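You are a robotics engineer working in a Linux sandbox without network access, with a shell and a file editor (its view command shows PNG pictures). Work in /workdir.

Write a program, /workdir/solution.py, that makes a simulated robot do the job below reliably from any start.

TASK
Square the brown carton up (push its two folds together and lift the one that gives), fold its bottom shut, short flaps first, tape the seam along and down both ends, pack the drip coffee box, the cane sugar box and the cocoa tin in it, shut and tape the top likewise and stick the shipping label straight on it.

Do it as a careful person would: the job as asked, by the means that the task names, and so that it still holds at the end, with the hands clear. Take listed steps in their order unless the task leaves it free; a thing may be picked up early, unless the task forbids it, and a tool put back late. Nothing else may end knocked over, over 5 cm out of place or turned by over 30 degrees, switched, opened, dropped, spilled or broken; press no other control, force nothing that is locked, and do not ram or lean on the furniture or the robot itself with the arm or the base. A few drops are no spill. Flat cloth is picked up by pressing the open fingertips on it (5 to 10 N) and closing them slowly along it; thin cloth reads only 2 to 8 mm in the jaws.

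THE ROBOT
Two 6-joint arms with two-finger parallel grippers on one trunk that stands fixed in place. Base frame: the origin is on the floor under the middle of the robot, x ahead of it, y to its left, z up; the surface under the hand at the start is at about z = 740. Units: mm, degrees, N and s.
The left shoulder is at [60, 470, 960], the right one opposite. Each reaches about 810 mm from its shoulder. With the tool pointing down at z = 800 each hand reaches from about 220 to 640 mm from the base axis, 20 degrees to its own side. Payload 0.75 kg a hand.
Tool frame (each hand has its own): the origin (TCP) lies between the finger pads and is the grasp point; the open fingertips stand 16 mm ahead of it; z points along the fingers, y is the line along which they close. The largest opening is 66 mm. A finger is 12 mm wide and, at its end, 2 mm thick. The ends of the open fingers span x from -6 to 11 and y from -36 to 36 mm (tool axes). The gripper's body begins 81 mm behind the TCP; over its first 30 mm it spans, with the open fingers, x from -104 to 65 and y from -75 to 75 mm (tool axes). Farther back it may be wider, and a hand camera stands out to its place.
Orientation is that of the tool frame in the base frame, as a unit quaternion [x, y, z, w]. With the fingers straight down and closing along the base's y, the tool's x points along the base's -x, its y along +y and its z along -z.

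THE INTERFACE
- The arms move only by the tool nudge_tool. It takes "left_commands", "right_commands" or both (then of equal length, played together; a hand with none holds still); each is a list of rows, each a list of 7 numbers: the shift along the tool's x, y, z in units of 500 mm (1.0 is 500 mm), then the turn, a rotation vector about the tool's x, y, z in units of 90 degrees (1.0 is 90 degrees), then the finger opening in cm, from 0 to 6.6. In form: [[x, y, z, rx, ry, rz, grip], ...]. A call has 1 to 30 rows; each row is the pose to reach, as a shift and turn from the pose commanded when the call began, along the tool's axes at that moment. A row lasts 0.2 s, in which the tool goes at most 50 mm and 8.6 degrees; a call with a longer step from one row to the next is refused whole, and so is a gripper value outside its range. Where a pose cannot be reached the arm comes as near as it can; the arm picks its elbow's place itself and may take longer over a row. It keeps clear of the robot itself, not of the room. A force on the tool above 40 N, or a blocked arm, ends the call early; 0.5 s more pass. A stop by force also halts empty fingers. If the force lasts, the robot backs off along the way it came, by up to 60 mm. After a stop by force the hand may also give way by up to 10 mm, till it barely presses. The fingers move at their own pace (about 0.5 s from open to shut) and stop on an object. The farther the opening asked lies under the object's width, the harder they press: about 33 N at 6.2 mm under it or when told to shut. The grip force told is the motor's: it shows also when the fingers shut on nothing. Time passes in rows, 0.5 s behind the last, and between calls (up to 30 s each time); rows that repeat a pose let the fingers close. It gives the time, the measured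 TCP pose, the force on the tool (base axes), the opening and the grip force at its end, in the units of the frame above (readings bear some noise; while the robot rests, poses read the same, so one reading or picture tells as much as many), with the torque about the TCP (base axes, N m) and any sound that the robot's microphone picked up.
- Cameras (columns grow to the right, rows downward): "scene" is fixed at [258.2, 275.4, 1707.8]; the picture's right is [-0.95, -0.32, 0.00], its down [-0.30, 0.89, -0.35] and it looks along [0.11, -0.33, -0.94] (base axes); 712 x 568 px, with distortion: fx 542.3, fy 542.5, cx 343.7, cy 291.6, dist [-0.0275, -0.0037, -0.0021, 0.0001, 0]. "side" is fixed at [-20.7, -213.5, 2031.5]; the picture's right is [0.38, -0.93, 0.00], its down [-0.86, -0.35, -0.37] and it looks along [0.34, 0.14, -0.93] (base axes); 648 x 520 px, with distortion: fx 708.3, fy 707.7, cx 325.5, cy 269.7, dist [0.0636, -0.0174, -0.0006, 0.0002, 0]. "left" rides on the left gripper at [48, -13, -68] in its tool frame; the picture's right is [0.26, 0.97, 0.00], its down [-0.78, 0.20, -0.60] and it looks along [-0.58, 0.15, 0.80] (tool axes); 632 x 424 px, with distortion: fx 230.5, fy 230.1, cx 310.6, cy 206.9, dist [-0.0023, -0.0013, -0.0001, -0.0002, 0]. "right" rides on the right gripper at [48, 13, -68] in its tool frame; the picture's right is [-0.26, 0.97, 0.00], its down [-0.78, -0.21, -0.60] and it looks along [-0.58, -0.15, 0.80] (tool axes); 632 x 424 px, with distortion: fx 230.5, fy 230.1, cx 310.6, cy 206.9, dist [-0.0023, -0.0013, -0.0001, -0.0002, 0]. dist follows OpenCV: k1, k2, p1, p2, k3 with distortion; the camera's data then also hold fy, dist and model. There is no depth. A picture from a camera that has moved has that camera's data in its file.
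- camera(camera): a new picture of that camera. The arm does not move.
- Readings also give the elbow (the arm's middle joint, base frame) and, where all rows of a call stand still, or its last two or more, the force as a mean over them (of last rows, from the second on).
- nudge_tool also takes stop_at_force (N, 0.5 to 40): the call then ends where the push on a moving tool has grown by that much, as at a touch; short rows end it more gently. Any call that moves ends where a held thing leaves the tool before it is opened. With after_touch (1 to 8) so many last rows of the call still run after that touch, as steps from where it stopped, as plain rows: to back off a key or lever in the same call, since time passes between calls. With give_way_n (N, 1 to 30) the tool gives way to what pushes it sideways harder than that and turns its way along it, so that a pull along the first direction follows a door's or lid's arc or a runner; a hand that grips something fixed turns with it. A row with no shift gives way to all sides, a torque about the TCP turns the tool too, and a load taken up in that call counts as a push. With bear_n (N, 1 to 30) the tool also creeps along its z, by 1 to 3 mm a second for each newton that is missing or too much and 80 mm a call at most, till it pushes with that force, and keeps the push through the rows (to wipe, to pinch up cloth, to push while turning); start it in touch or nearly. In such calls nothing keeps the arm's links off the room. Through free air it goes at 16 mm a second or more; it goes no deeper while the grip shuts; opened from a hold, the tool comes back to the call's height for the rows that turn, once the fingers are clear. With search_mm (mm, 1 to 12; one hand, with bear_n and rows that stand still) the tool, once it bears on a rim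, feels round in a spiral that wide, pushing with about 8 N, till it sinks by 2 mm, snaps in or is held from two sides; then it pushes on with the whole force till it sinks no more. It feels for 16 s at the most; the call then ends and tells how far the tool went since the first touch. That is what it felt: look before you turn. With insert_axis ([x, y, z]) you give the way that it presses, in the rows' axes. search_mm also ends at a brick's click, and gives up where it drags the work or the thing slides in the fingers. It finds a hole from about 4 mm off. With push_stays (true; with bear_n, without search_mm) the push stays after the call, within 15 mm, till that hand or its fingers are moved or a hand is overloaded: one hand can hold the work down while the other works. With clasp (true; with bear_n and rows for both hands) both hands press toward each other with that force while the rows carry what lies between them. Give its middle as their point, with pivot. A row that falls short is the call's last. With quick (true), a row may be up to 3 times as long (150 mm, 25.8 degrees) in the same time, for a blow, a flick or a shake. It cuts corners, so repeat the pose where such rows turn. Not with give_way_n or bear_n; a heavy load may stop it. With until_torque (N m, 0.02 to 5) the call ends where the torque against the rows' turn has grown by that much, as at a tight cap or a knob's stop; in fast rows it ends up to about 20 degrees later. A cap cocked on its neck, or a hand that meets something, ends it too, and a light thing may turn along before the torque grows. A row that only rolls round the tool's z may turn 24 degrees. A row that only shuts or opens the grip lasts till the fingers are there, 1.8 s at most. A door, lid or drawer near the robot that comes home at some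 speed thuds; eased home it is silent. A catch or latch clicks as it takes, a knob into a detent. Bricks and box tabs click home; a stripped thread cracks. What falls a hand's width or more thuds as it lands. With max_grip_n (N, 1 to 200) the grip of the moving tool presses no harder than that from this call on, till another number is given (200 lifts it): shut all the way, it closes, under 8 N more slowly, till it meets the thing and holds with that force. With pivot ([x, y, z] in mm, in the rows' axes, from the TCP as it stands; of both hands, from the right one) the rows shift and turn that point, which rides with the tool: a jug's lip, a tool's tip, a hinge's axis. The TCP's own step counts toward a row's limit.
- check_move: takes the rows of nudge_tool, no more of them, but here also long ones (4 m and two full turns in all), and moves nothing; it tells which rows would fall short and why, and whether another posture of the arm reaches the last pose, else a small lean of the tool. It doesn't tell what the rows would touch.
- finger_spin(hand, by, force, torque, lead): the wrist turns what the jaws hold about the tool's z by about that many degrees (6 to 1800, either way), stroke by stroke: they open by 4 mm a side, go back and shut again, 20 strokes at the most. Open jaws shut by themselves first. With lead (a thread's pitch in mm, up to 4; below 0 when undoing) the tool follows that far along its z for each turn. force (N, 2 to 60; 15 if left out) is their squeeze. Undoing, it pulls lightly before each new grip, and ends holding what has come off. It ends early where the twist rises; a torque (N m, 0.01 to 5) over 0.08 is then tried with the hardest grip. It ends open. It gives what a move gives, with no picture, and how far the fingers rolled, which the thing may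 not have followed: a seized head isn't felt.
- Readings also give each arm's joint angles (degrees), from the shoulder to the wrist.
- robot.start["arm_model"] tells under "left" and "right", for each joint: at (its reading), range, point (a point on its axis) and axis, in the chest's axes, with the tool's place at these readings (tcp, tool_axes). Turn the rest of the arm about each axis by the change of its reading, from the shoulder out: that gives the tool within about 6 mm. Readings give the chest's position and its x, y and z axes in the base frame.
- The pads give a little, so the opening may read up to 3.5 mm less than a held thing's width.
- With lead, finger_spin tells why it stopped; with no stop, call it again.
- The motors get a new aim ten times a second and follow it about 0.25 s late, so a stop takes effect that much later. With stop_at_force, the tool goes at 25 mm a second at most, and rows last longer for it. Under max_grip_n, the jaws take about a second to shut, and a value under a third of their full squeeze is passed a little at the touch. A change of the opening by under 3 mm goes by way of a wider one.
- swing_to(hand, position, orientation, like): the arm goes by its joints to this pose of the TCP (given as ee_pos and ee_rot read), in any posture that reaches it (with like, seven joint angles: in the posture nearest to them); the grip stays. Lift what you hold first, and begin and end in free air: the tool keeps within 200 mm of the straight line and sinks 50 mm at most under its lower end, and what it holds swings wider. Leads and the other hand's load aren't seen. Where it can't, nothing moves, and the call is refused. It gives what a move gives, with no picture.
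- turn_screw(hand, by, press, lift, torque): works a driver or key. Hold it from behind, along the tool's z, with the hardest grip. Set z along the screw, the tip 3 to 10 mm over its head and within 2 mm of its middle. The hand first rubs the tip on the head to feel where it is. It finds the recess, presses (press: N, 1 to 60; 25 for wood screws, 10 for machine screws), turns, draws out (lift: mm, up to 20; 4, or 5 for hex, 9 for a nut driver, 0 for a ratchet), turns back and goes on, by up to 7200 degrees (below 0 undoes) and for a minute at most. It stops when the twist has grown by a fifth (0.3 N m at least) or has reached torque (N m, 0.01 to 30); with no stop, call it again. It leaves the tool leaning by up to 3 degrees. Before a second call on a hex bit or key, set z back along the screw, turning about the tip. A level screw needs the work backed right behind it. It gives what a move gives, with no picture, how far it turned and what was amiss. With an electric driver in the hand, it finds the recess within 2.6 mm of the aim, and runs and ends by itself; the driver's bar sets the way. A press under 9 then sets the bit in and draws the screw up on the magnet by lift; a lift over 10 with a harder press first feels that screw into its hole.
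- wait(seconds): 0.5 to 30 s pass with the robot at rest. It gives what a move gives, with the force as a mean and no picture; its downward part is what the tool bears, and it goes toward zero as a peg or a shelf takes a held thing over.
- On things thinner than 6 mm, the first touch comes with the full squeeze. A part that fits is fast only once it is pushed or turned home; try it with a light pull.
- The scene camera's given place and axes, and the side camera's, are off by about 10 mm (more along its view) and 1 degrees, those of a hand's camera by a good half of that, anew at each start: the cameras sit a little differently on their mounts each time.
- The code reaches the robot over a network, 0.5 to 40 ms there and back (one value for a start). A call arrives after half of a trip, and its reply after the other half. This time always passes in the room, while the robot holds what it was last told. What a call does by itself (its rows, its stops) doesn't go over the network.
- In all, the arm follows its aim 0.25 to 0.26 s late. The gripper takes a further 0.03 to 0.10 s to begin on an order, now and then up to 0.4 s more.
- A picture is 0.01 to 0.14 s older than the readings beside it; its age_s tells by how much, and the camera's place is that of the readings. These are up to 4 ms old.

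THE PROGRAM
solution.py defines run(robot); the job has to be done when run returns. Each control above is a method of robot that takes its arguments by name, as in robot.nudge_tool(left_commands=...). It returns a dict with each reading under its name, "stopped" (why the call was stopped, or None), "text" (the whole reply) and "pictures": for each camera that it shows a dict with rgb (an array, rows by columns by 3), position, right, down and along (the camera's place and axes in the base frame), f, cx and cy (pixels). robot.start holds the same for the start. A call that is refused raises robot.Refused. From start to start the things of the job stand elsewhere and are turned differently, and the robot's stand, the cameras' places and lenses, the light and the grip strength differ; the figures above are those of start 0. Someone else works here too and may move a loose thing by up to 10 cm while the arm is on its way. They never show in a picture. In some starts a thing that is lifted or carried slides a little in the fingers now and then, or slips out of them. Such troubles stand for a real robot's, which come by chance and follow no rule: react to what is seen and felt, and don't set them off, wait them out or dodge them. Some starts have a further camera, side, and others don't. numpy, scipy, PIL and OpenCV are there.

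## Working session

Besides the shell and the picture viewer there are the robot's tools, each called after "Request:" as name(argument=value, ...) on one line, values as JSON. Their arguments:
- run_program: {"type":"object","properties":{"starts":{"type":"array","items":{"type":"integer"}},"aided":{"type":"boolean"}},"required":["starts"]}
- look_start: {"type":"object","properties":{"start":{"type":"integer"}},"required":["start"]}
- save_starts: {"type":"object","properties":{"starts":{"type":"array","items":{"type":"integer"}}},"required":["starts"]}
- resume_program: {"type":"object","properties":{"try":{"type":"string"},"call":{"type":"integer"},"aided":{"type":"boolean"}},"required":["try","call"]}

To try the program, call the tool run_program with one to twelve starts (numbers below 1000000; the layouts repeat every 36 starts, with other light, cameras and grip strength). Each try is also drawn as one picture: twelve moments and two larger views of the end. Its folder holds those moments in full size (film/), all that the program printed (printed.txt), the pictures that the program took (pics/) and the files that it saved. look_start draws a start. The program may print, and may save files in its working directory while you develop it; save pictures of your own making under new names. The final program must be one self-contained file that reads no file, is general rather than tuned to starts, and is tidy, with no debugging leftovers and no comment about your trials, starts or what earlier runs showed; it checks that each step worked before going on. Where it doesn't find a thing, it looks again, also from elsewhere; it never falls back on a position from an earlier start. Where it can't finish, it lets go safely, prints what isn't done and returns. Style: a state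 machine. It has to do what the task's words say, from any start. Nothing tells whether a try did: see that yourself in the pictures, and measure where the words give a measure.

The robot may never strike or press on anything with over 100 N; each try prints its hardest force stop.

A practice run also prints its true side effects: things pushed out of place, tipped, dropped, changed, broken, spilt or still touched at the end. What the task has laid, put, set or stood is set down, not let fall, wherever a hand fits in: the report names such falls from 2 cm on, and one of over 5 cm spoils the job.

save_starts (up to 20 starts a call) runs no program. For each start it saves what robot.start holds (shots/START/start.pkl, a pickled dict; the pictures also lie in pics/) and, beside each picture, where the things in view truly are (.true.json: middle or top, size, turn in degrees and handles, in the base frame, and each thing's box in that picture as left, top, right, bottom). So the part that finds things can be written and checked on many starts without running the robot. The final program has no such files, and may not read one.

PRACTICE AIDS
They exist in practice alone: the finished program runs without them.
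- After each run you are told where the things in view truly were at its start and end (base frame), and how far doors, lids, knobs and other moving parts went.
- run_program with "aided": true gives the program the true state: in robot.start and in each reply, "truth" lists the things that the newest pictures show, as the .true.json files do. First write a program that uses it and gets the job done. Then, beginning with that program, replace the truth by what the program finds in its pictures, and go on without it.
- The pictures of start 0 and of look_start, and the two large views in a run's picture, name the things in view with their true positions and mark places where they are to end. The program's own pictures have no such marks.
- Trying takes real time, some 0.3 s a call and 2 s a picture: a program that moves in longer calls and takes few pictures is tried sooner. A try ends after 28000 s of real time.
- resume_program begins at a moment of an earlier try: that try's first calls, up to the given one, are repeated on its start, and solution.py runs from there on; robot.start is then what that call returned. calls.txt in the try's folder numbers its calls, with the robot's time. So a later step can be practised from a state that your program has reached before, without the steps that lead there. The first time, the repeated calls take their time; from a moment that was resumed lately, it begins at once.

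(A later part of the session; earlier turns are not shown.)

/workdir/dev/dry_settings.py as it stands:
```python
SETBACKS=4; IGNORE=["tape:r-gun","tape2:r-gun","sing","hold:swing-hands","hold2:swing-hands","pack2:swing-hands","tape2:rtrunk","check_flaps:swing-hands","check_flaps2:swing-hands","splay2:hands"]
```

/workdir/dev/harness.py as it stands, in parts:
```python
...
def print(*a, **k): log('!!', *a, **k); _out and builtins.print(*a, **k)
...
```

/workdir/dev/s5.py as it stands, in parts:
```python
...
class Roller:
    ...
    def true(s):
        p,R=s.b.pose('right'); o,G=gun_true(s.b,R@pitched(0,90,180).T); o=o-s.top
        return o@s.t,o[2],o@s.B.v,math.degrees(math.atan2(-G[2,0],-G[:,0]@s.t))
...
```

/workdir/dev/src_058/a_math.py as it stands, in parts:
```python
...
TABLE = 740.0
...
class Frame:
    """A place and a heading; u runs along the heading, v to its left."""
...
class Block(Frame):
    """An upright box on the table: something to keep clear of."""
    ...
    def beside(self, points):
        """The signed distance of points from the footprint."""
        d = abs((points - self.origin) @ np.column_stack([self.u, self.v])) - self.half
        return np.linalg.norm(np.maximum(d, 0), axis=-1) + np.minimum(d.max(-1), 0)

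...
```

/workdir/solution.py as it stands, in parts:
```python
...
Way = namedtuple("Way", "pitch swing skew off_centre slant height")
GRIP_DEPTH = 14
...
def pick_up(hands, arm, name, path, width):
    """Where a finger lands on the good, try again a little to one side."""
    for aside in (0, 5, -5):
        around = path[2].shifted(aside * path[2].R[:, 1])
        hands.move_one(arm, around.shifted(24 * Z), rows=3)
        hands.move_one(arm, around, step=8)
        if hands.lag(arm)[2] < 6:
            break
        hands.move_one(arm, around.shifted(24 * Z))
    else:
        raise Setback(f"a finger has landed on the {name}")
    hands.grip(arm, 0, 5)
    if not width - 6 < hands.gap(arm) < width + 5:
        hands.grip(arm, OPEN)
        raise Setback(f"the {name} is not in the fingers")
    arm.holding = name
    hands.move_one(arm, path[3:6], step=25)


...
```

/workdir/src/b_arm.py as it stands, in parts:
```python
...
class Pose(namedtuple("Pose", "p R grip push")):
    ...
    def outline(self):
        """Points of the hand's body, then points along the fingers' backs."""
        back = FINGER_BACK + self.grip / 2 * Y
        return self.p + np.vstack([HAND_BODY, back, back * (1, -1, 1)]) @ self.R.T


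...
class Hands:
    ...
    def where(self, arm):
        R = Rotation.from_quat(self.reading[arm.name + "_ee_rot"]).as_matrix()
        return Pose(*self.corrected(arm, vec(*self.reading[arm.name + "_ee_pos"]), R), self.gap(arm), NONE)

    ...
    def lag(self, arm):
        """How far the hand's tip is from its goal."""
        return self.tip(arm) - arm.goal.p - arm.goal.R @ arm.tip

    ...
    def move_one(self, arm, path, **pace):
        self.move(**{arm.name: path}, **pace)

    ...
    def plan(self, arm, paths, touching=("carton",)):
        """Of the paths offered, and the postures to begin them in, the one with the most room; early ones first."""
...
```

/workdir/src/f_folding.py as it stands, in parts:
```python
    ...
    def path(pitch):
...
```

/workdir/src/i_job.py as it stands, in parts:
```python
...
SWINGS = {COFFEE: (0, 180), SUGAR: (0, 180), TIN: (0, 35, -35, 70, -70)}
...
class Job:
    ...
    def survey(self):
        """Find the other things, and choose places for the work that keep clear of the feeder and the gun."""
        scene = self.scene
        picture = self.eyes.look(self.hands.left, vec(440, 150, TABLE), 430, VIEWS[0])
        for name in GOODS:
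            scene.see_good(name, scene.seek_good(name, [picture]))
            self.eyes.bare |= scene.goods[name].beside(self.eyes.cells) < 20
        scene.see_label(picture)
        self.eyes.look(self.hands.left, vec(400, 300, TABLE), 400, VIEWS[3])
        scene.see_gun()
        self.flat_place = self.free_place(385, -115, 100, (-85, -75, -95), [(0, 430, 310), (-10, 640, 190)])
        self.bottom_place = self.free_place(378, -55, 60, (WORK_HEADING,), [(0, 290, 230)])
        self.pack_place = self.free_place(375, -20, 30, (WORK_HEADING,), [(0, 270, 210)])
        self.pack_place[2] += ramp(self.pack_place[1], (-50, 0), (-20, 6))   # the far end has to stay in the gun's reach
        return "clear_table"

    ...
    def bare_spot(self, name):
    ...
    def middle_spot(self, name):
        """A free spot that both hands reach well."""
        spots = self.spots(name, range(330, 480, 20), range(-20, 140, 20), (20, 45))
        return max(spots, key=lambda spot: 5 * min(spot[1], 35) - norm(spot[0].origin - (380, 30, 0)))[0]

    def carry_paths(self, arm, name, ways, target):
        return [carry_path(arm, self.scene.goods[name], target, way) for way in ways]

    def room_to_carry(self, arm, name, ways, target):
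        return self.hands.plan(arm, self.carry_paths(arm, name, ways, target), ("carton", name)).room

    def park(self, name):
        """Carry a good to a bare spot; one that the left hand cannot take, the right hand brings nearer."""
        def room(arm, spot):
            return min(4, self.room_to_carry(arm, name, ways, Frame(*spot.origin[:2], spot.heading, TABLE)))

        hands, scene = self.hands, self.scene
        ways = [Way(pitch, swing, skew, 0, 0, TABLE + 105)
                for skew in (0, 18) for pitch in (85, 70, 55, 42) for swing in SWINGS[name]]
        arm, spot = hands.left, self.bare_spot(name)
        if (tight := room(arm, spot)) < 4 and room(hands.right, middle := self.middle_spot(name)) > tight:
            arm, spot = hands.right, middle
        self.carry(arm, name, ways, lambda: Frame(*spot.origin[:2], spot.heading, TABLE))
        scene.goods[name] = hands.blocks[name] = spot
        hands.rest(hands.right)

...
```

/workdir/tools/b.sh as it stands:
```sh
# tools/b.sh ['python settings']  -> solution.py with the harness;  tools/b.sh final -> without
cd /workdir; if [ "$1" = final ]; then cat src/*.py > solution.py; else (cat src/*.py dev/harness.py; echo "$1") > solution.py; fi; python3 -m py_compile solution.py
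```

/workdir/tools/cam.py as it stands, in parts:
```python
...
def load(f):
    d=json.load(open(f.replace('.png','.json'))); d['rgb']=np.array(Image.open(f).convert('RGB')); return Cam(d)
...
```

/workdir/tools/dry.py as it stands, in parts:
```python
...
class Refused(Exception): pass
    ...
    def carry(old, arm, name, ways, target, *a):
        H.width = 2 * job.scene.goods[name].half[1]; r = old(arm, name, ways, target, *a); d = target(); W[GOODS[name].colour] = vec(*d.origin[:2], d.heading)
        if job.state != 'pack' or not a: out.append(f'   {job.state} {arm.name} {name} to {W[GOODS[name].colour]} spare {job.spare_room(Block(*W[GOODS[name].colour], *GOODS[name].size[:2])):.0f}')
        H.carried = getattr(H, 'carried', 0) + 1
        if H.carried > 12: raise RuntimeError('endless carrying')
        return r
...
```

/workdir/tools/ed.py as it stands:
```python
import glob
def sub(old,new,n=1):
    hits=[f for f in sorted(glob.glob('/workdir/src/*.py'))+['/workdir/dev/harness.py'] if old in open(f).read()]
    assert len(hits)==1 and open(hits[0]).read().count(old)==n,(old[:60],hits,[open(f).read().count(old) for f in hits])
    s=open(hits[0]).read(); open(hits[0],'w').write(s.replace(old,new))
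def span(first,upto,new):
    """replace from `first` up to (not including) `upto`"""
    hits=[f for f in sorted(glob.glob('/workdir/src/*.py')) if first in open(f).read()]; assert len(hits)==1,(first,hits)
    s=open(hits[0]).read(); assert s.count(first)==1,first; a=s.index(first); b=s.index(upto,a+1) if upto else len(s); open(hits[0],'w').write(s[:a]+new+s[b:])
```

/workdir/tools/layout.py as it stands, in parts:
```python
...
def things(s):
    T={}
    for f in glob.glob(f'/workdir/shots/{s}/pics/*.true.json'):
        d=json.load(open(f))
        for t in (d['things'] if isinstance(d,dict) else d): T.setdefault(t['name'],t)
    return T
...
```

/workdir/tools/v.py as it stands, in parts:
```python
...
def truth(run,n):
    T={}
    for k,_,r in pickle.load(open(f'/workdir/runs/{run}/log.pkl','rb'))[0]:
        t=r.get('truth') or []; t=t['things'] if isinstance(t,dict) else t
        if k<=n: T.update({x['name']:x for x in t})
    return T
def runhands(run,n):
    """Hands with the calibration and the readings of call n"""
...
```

View /workdir/view/m.png

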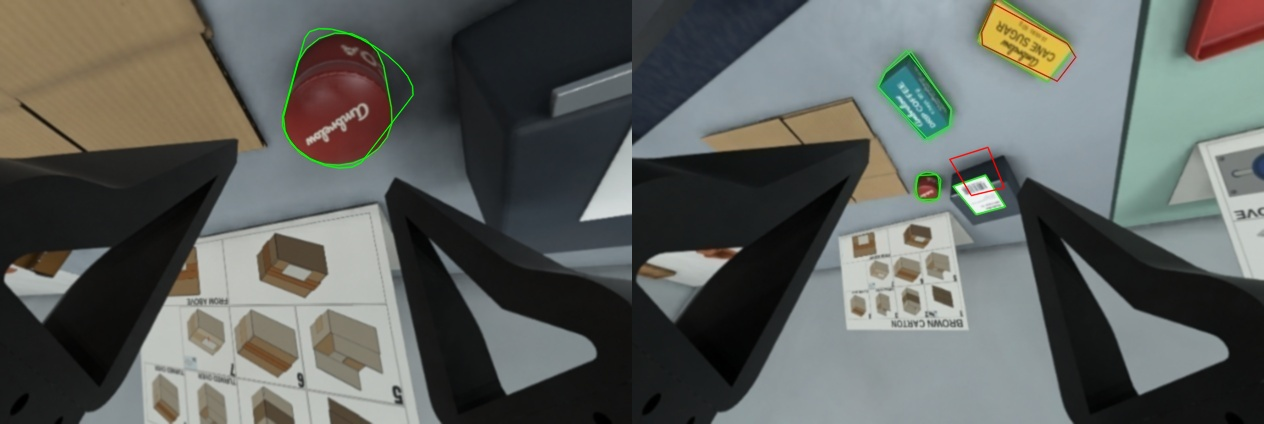

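```bash
cd /workdir && cat > /tmp/a.py <<'EOF'
exec(open('tools/v.py').read())
T=truth('059_start9',200)
for n,t in T.items():
    if 'carton' not in n: print(n,{k:v for k,v in t.items() if k not in('name','box')})
for n in (76,77,80,83,94,97):
    h=runhands('059_start9',n); a=h.left; p=h.where(a); f=T['label feeder']; B=Block(*f['centre'][:2],f['yaw'],*f['size'][:2],815)
    pts=p.outline(); print(n,p.p, 'feeder', np.maximum(B.beside(pts),pts[:,2]-815).round(), 'pts', pts[4].round(), h.reading['left_ft_torque'])
import glob,json
for s in range(36):
    for f in glob.glob(f'shots/{s}/pics/*.true.json'):
        d=json.load(open(f)); d=d['things'] if isinstance(d,dict) else d
        x=[t for t in d if t['name']=='leaflet']
        if x: print(s,x[0]['centre'],x[0]['size'],x[0]['yaw']); break
EOF
python3 /tmp/a.py
```

```text
drip coffee box {'centre': [503.0, 387.0, 761.0], 'size': [105.0, 52.0, 42.0], 'yaw': -179.0, 'tilt': 0, 'foot_top_z': [740.0, 782.0]}
cane sugar box {'centre': [378.0, 299.0, 755.0], 'size': [108.0, 42.0, 30.0], 'yaw': -139.0, 'tilt': 0, 'foot_top_z': [740.0, 770.0]}
cocoa tin {'centre': [574.0, 50.0, 760.0], 'size': [54.0, 54.0, 40.0], 'yaw': -75.0, 'tilt': 0, 'foot_top_z': [740.0, 780.0]}
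shipping label {'centre': [585.0, 174.0, 815.0], 'size': [64.0, 100.0, 0.0], 'yaw': -84.0, 'tilt': 0, 'foot_top_z': [814.0, 816.0]}
label feeder {'centre': [617.0, 177.0, 777.0], 'size': [120.0, 118.0, 75.0], 'yaw': -84.0, 'tilt': 0, 'foot_top_z': [740.0, 815.0]}
red tape gun {'centre': [513.0, -544.0, 769.0], 'size': [307.0, 125.0, 58.0], 'yaw': 28.0, 'tilt': 0, 'foot_top_z': [740.0, 798.0], 'handles': [[439.0, -603.0, 769.0]]}
leaflet {'centre': [798.0, -157.0, 873.0], 'size': [420.0, 193.0, 265.0], 'yaw': -89.0, 'tilt': 0, 'foot_top_z': [740.0, 1005.0]}
scrap tray {'centre': [423.0, 555.0, 754.0], 'size': [150.0, 120.0, 28.0], 'yaw': -90.0, 'tilt': 0, 'foot_top_z': [740.0, 768.0]}
76 [576.2  55.5 808.1] feeder [ 77. 112.  69.  77. 123.  97.  45.  71. 181.  33.  22.  11.  15.  27.  40.  84.  85.  88.  92.  97. 102.] pts [625.  16. 938.] [0.07, 0.06, -0.02]
77 [576.6  52.8 793.5] feeder [ 62. 113.  54.  79. 110.  82.  43.  72. 164.  36.  25.  14.   3.  12.  25.  87.  88.  90.  94.  98. 104.] pts [623.  15. 925.] [0.51, -0.1, -0.08]
80 [577.2  54.6 794.9] feeder [ 64. 112.  56.  78. 111.  84.  42.  71. 166.  34.  23.  13.   2.  14.  27.  84.  85.  88.  91.  96. 102.] pts [623.  15. 926.] [0.59, -0.09, 0.04]
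83 [571.1  49.1 789.2] feeder [ 59. 121.  50.  86. 107.  78.  49.  79. 161.  38.  28.  17.   6.   9.  22.  91.  93.  96. 100. 105. 111.] pts [618.   9. 920.] [0.5, -0.07, 0.08]
94 [570.3  49.9 790.3] feeder [ 60. 119.  51.  85. 106.  79.  49.  78. 162.  38.  27.  16.   6.   9.  22.  90.  92.  95.  99. 104. 110.] pts [618.  10. 921.] [0.37, -0.03, 0.06]
97 [576.4  53.6 794.3] feeder [ 63. 113.  55.  79. 110.  83.  43.  72. 166.  35.  24.  13.   3.  13.  26.  86.  87.  89.  93.  98. 103.] pts [623.  15. 925.] [0.61, -0.06, 0.01]
1 [777.0, -174.0, 873.0] [420.0, 193.0, 265.0] -97.0
2 [717.0, -243.0, 873.0] [420.0, 193.0, 265.0] -95.0
4 [791.0, -207.0, 873.0] [420.0, 193.0, 265.0] -83.0
15 [727.0, -208.0, 873.0] [420.0, 193.0, 265.0] -90.0
16 [814.0, -298.0, 873.0] [420.0, 193.0, 265.0] -90.0
17 [762.0, -200.0, 873.0] [420.0, 193.0, 265.0] -77.0
18 [729.0, -309.0, 873.0] [420.0, 193.0, 265.0] -100.0
24 [691.0, -219.0, 873.0] [420.0, 193.0, 265.0] -100.0
```

View /workdir/runs/059_start9/film.png

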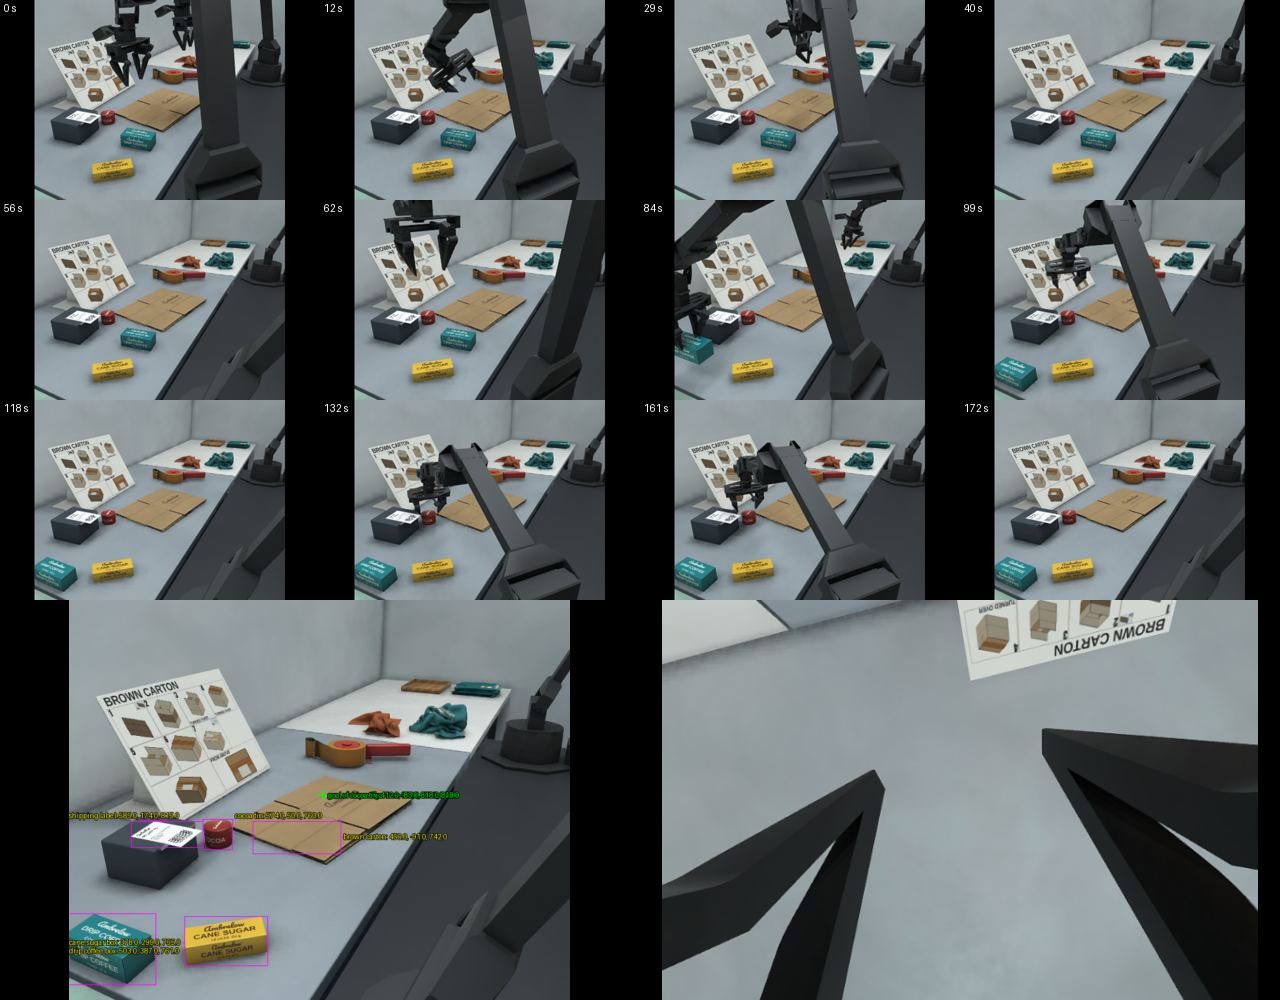

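```bash
cd /workdir && python3 - <<'EOF'
exec(open('/workdir/tools/ed.py').read())
sub("        if hands.lag(arm)[2] < 6:\n            break\n        hands.move_one(arm, above)","        if hands.lag(arm)[2] < GRIP_DEPTH - 5:\n            break\n        hands.move_one(arm, above)")
span("    def room_to_carry(self, arm, name, ways, target):","        self.carry(arm, name, ways, lambda: Frame(*spot.origin[:2], spot.heading, TABLE))",
'''    def room_to_carry(self, arm, name, ways, target, steps=None):
        paths = [path[:steps] for path in self.carry_paths(arm, name, ways, target)]
        return self.hands.plan(arm, paths, ("carton", name)).room

    def park(self, name):
        """Carry a good to a bare spot; one that the left hand cannot take, the right hand brings nearer."""
        def on_table(spot):
            return Frame(*spot.origin[:2], spot.heading, TABLE)

        hands, scene = self.hands, self.scene
        ways = [Way(pitch, swing, skew, 0, 0, TABLE + 105)
                for skew in (0, 18) for pitch in (85, 70, 55, 42) for swing in SWINGS[name]]
        arm, spot = hands.left, self.bare_spot(name)
        if (room := self.room_to_carry(arm, name, ways, on_table(spot), 6)) < 3:
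            middle = self.middle_spot(name)
            if self.room_to_carry(hands.right, name, ways, on_table(middle)) > room + 1:
                arm, spot = hands.right, middle
''')
sub("        self.carry(arm, name, ways, lambda: Frame(*spot.origin[:2], spot.heading, TABLE))","        self.carry(arm, name, ways, lambda: on_table(spot))")
EOF
sed -n 315,345p src/i_job.py; time python3 tools/dry.py > /tmp/dry.txt; cut -c1-200 /tmp/dry.txt | sed 's/ shut2:ltrunk=-4//; s/ stick_label2:hands=-5//; s/drip coffee box/cof/; s/cane sugar box/sug/; s/cocoa tin/tin/; s/clear_table/ct/g; s/ calls.*//' | awk '/^[0-9]/{printf "\n%s |", $1; next}{printf "%s;", $0}' | tr -s ' '
```

```text
        return max(spots, key=lambda spot: 5 * min(spot[1], 35) - norm(spot[0].origin - (380, 30, 0)))[0]

    def carry_paths(self, arm, name, ways, target):
        return [carry_path(arm, self.scene.goods[name], target, way) for way in ways]

    def room_to_carry(self, arm, name, ways, target, steps=None):
        paths = [path[:steps] for path in self.carry_paths(arm, name, ways, target)]
        return self.hands.plan(arm, paths, ("carton", name)).room

    def park(self, name):
        """Carry a good to a bare spot; one that the left hand cannot take, the right hand brings nearer."""
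        def on_table(spot):
            return Frame(*spot.origin[:2], spot.heading, TABLE)

        hands, scene = self.hands, self.scene
        ways = [Way(pitch, swing, skew, 0, 0, TABLE + 105)
                for skew in (0, 18) for pitch in (85, 70, 55, 42) for swing in SWINGS[name]]
        arm, spot = hands.left, self.bare_spot(name)
        if (room := self.room_to_carry(arm, name, ways, on_table(spot), 6)) < 3:
            middle = self.middle_spot(name)
            if self.room_to_carry(hands.right, name, ways, on_table(middle)) > room + 1:
                arm, spot = hands.right, middle
        self.carry(arm, name, ways, lambda: on_table(spot))
        scene.goods[name] = hands.blocks[name] = spot
        hands.rest(hands.right)

    def carry(self, arm, name, ways, target, look_at_target=None):
        """Reach for a good, look at it from close by, take it and set it down on the frame that target() gives."""
        hands, scene = self.hands, self.scene
        arm.tip = TIP
        for _ in range(TRIES):

0 | ; ct left sug to [580. 385. 0.] spare 58; ct left tin to [420. 385. 0.] spare 116;
1 | ct:l-feeder=-8; ct left sug to [340. 340. 0.] spare 51; ct left cof to [320. 265. 0.] spare -21; ct left tin to [440. 325. 0.] spare 40;
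2 | stand_up:ltrunk=-1; ct left sug to [340. 310. 0.] spare 21; ct left cof to [480. 295. 0.] spare 60; ct left tin to [480. 190. -45.] spare 13;
3 | ; ct left tin to [320. 415. 0.] spare 129; ct left cof to [340. 325. 0.] spare 44;
4 | ; ct left sug to [340. 370. 0.] spare 89; ct left cof to [480. 355. 0.] spare 132; ct left tin to [320. 265. -45.] spare 9;
5 | stick_label2:hands=-1; ct left sug to [340. 400. 0.] spare 118; ct right tin to [410. 60. 20.] spare -98; ct left tin to [460. 385. 0.] spare 116;
6 | stand_up:ltrunk=-1 pack2:l-feeder=-6 shut2:ltrunk=-3; ct left tin to [320. 280. -45.] spare 28; ct left cof to [460. 295. 0.] spare 78; ct left sug to [580. 235. -45.] spare 14;
7 | stick_label2:hands=-2; ct left cof to [340. 325. 0.] spare 44; ct left sug to [480. 340. 0.] spare 77; ct left tin to [320. 250. 0.] spare -10;
8 | stick_label2:hands=-2; ct left cof to [340. 385. 0.] spare 99; ct left tin to [580. 385. 0.] spare 58;
9 | ct:ljump=-5 ct:l-feeder=-4; ct left cof to [500. 385. 0.] spare 117; ct left tin to [320. 385. 0.] spare 100;
10 | ; ct left sug to [340. 385. 0.] spare 104; ct left cof to [480. 385. 0.] spare 117; ct left tin to [320. 280. -45.] spare 11;
11 | stand_up:ltrunk=-1; ct left sug to [340. 280. 0.] spare 16; ct left cof to [480. 265. 0.] spare 56; ct right tin to [370. 20. 20.] spare -100; ct left tin to [580. 265. 0.] spare 26;
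12 | ct:ljump=-2; ct left sug to [340. 415. 0.] spare 133; ct left cof to [480. 415. 0.] spare 147; ct left tin to [320. 310. -45.] spare 41;
13 | ; ct left tin to [320. 355. 0.] spare 72; ct left sug to [440. 355. 0.] spare 92; ct left cof to [580. 355. 0.] spare 52;
14 | ; ct left sug to [340. 355. 0.] spare 75; ct left cof to [480. 355. 0.] spare 87; ct right tin to [370. 20. 20.] spare -107; ct left tin to [500. 265. 0.] spare 23;
15 | ; ct left sug to [340. 400. 0.] spare 118; ct left tin to [460. 385. 0.] spare 116; ct left cof to [580. 385. 0.] spare 58;
16 | ct:ljump=-1 stick_label2:lroom=-5 stick_label2:ltrunk=-16; ct left sug to [340. 340. 0.] spare 61; ct left cof to [480. 325. 0.] spare 66; ct left tin to [440. 220. -45.] spare 8;
17 | ; ct left sug to [340. 355. 0.] spare 75; ct left cof to [480. 355. 0.] spare 88; ct left tin to [420. 265. 0.] spare 11;
18 | square:l-feeder=-1 square:r-gun=-16 stand_up:ltrunk=-1 turn_over:ltrunk=-4 shut2:lroom=-3 shut2:ltrunk=-10; ct left sug to [340. 310. 0.] spare 52; ct left cof to [480. 295. 0.] spare 87; ct left tin to [360. 220. 0.] spare 11;
19 | ct:ljump=-5; ct left sug to [340. 415. 0.] spare 133; ct left tin to [460. 415. 0.] spare 146; ct left cof to [340. 325. 0.] spare 44;
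20 | ; ct left sug to [340. 355. 0.] spare 75; ct left cof to [480. 355. 0.] spare 87; ct left tin to [340. 265. 0.] spare 3;
21 | ; ct left sug to [340. 415. 0.] spare 133; ct left tin to [460. 415. 0.] spare 146; ct left cof to [580. 415. 0.] spare 62;
22 | ; ct left sug to [340. 400. 0.] spare 118; ct left cof to [480. 385. 0.] spare 117; ct left tin to [320. 295. -45.] spare 26;
23 | ; ct left cof to [340. 385. 0.] spare 99; ct left sug to [480. 400. 0.] spare 137; ct left tin to [320. 280. -45.] spare 11;
24 | ct:ljump=-8 stand_up:ltrunk=-1 turn_over:lroom=-1 turn_over:ltrunk=-7 shut2:lroom=-3 shut2:ltrunk=-10; ct left tin to [320. 310. -45.] spare 45; ct left cof to [460. 325. 0.] spare 74; ct left sug to [580. 295. -90.] spare 36;
25 | ct:l-feeder=-3 square:lD=-5; ct left cof to [340. 400. 0.] spare 112; ct left sug to [480. 400. 0.] spare 126; ct left tin to [320. 310. 0.] spare 21;
26 | calibrate:swing-hands=-6; ct left sug to [340. 415. 0.] spare 133; ct left cof to [480. 415. 0.] spare 147; ct left tin to [320. 310. -45.] spare 40;
27 | ; ct left sug to [340. 325. 0.] spare 48; ct left tin to [540. 325. 0.] spare 84;
28 | stick_label2:hands=-1; ct left cof to [340. 295. 0.] spare 21; ct left tin to [460. 295. 0.] spare 51; ct right sug to [370. 20. 20.] spare -102; ct left sug to [580. 295. 0.] spare 36;
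29 | stick_label2:hands=-2; ct left tin to [320. 355. 0.] spare 72; ct left cof to [440. 355. 0.] spare 87; ct right sug to [370. 20. 20.] spare -102; ct left sug to [580. 355. 0.] spare 52;
30 | stick_label2:hands=-2; ct left cof to [340. 415. 0.] spare 128; ct left tin to [460. 415. 0.] spare 146;
31 | ; ct left cof to [440. 415. 0.] spare 147; ct left sug to [580. 415. 0.] spare 62;
32 | ; ct left sug to [340. 340. 0.] spare 61; ct left cof to [480. 340. 0.] spare 78; ct left tin to [440. 235. -45.] spare 12;
33 | ; ct left sug to [340. 340. 0.] spare 61; ct left cof to [480. 325. 0.] spare 37; ct left tin to [300. 265. 0.] spare -13;
34 | stick_label2:hands=-2; ct left tin to [360. 400. 0.] spare 125; ct left cof to [480. 400. 0.] spare 136;
35 | stick_label2:hands=-1; ct left sug to [340. 340. 0.] spare 61; ct left cof to [480. 340. 0.] spare 78; ct left tin to [420. 250. 0.] spare 0;
real	8m48.602s
user	17m17.786s
sys	0m0.994s
```

```bash
cd /workdir && grep -A1 "^16 \|^18 \|^24 " /tmp/dry.txt | cut -c1-200; (cat dev/dry_settings.base; echo "WHY=-2"; cat dev/why.py) > dev/dry_settings.py; python3 tools/dry.py -v 16 | grep -i "label\|^left" | cut -c1-200; cp dev/dry_settings.base dev/dry_settings.py; python3 - <<'EOF'
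import sys; sys.path.insert(0,'tools')
from layout import things
for s in (16,18,24):
    T=things(s)
    for n,t in T.items():
        if 'label' in n or 'gun' in n: print(s,n,t.get('centre'),t.get('size'),t.get('yaw'))
EOF
```

```text
16 flat [ 385. -115.  -75.] bot [378. -55. -56.] pack [ 365. -105.  -56.] carried 3 calls 431 rows 1965
   clear_table:ljump=-1 shut2:ltrunk=-4 stick_label2:lroom=-5 stick_label2:ltrunk=-16
--
18 flat [ 355. -175.  -85.] bot [358. -95. -56.] pack [345. -50. -56.] carried 3 calls 417 rows 1931
   square:l-feeder=-1 square:r-gun=-16 stand_up:ltrunk=-1 turn_over:ltrunk=-4 shut2:lroom=-3 shut2:ltrunk=-10
--
24 flat [ 365. -125.  -75.] bot [368. -65. -56.] pack [355. -30. -52.] carried 3 calls 417 rows 1936
   clear_table:ljump=-8 stand_up:ltrunk=-1 turn_over:lroom=-1 turn_over:ltrunk=-7 shut2:lroom=-3 shut2:ltrunk=-10
left 0 33 {'J4': (-43, 32), 'trunk': (-2, 31)}
left 0 33 {'trunk': (-2, 31)}
   clear_table:ljump=-1 shut2:ltrunk=-4 stick_label2:lroom=-5 stick_label2:ltrunk=-16
   stick_label left room -5 opt [0] [ 67.  15. 142.  23. -44.  -9.]
   stick_label right room 1 opt [0] [  20.   58.   54.   59.   98. -118.]
   stick_label left room 10 opt [6] [ 54.  37. 100.  36. -43. -97.]
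   stick_label right room 14 opt [0] [ 41.  -1. 117.  -6.  36.  11.]
16 shipping label [571.0, 64.0, 815.0] [64.0, 100.0, 0.0] -58.0
16 red tape gun [529.0, -572.0, 769.0] [307.0, 125.0, 58.0] -2.0
18 shipping label [461.0, 92.0, 815.0] [64.0, 100.0, 0.0] -90.0
18 label feeder [494.0, 92.0, 777.0] [120.0, 118.0, 75.0] -90.0
24 shipping label [436.0, 169.0, 815.0] [64.0, 100.0, 0.0] -84.0
24 label feeder [469.0, 172.0, 777.0] [120.0, 118.0, 75.0] -84.0
```

```bash
cd /workdir && tools/b.sh
```

```text
(no output)
```

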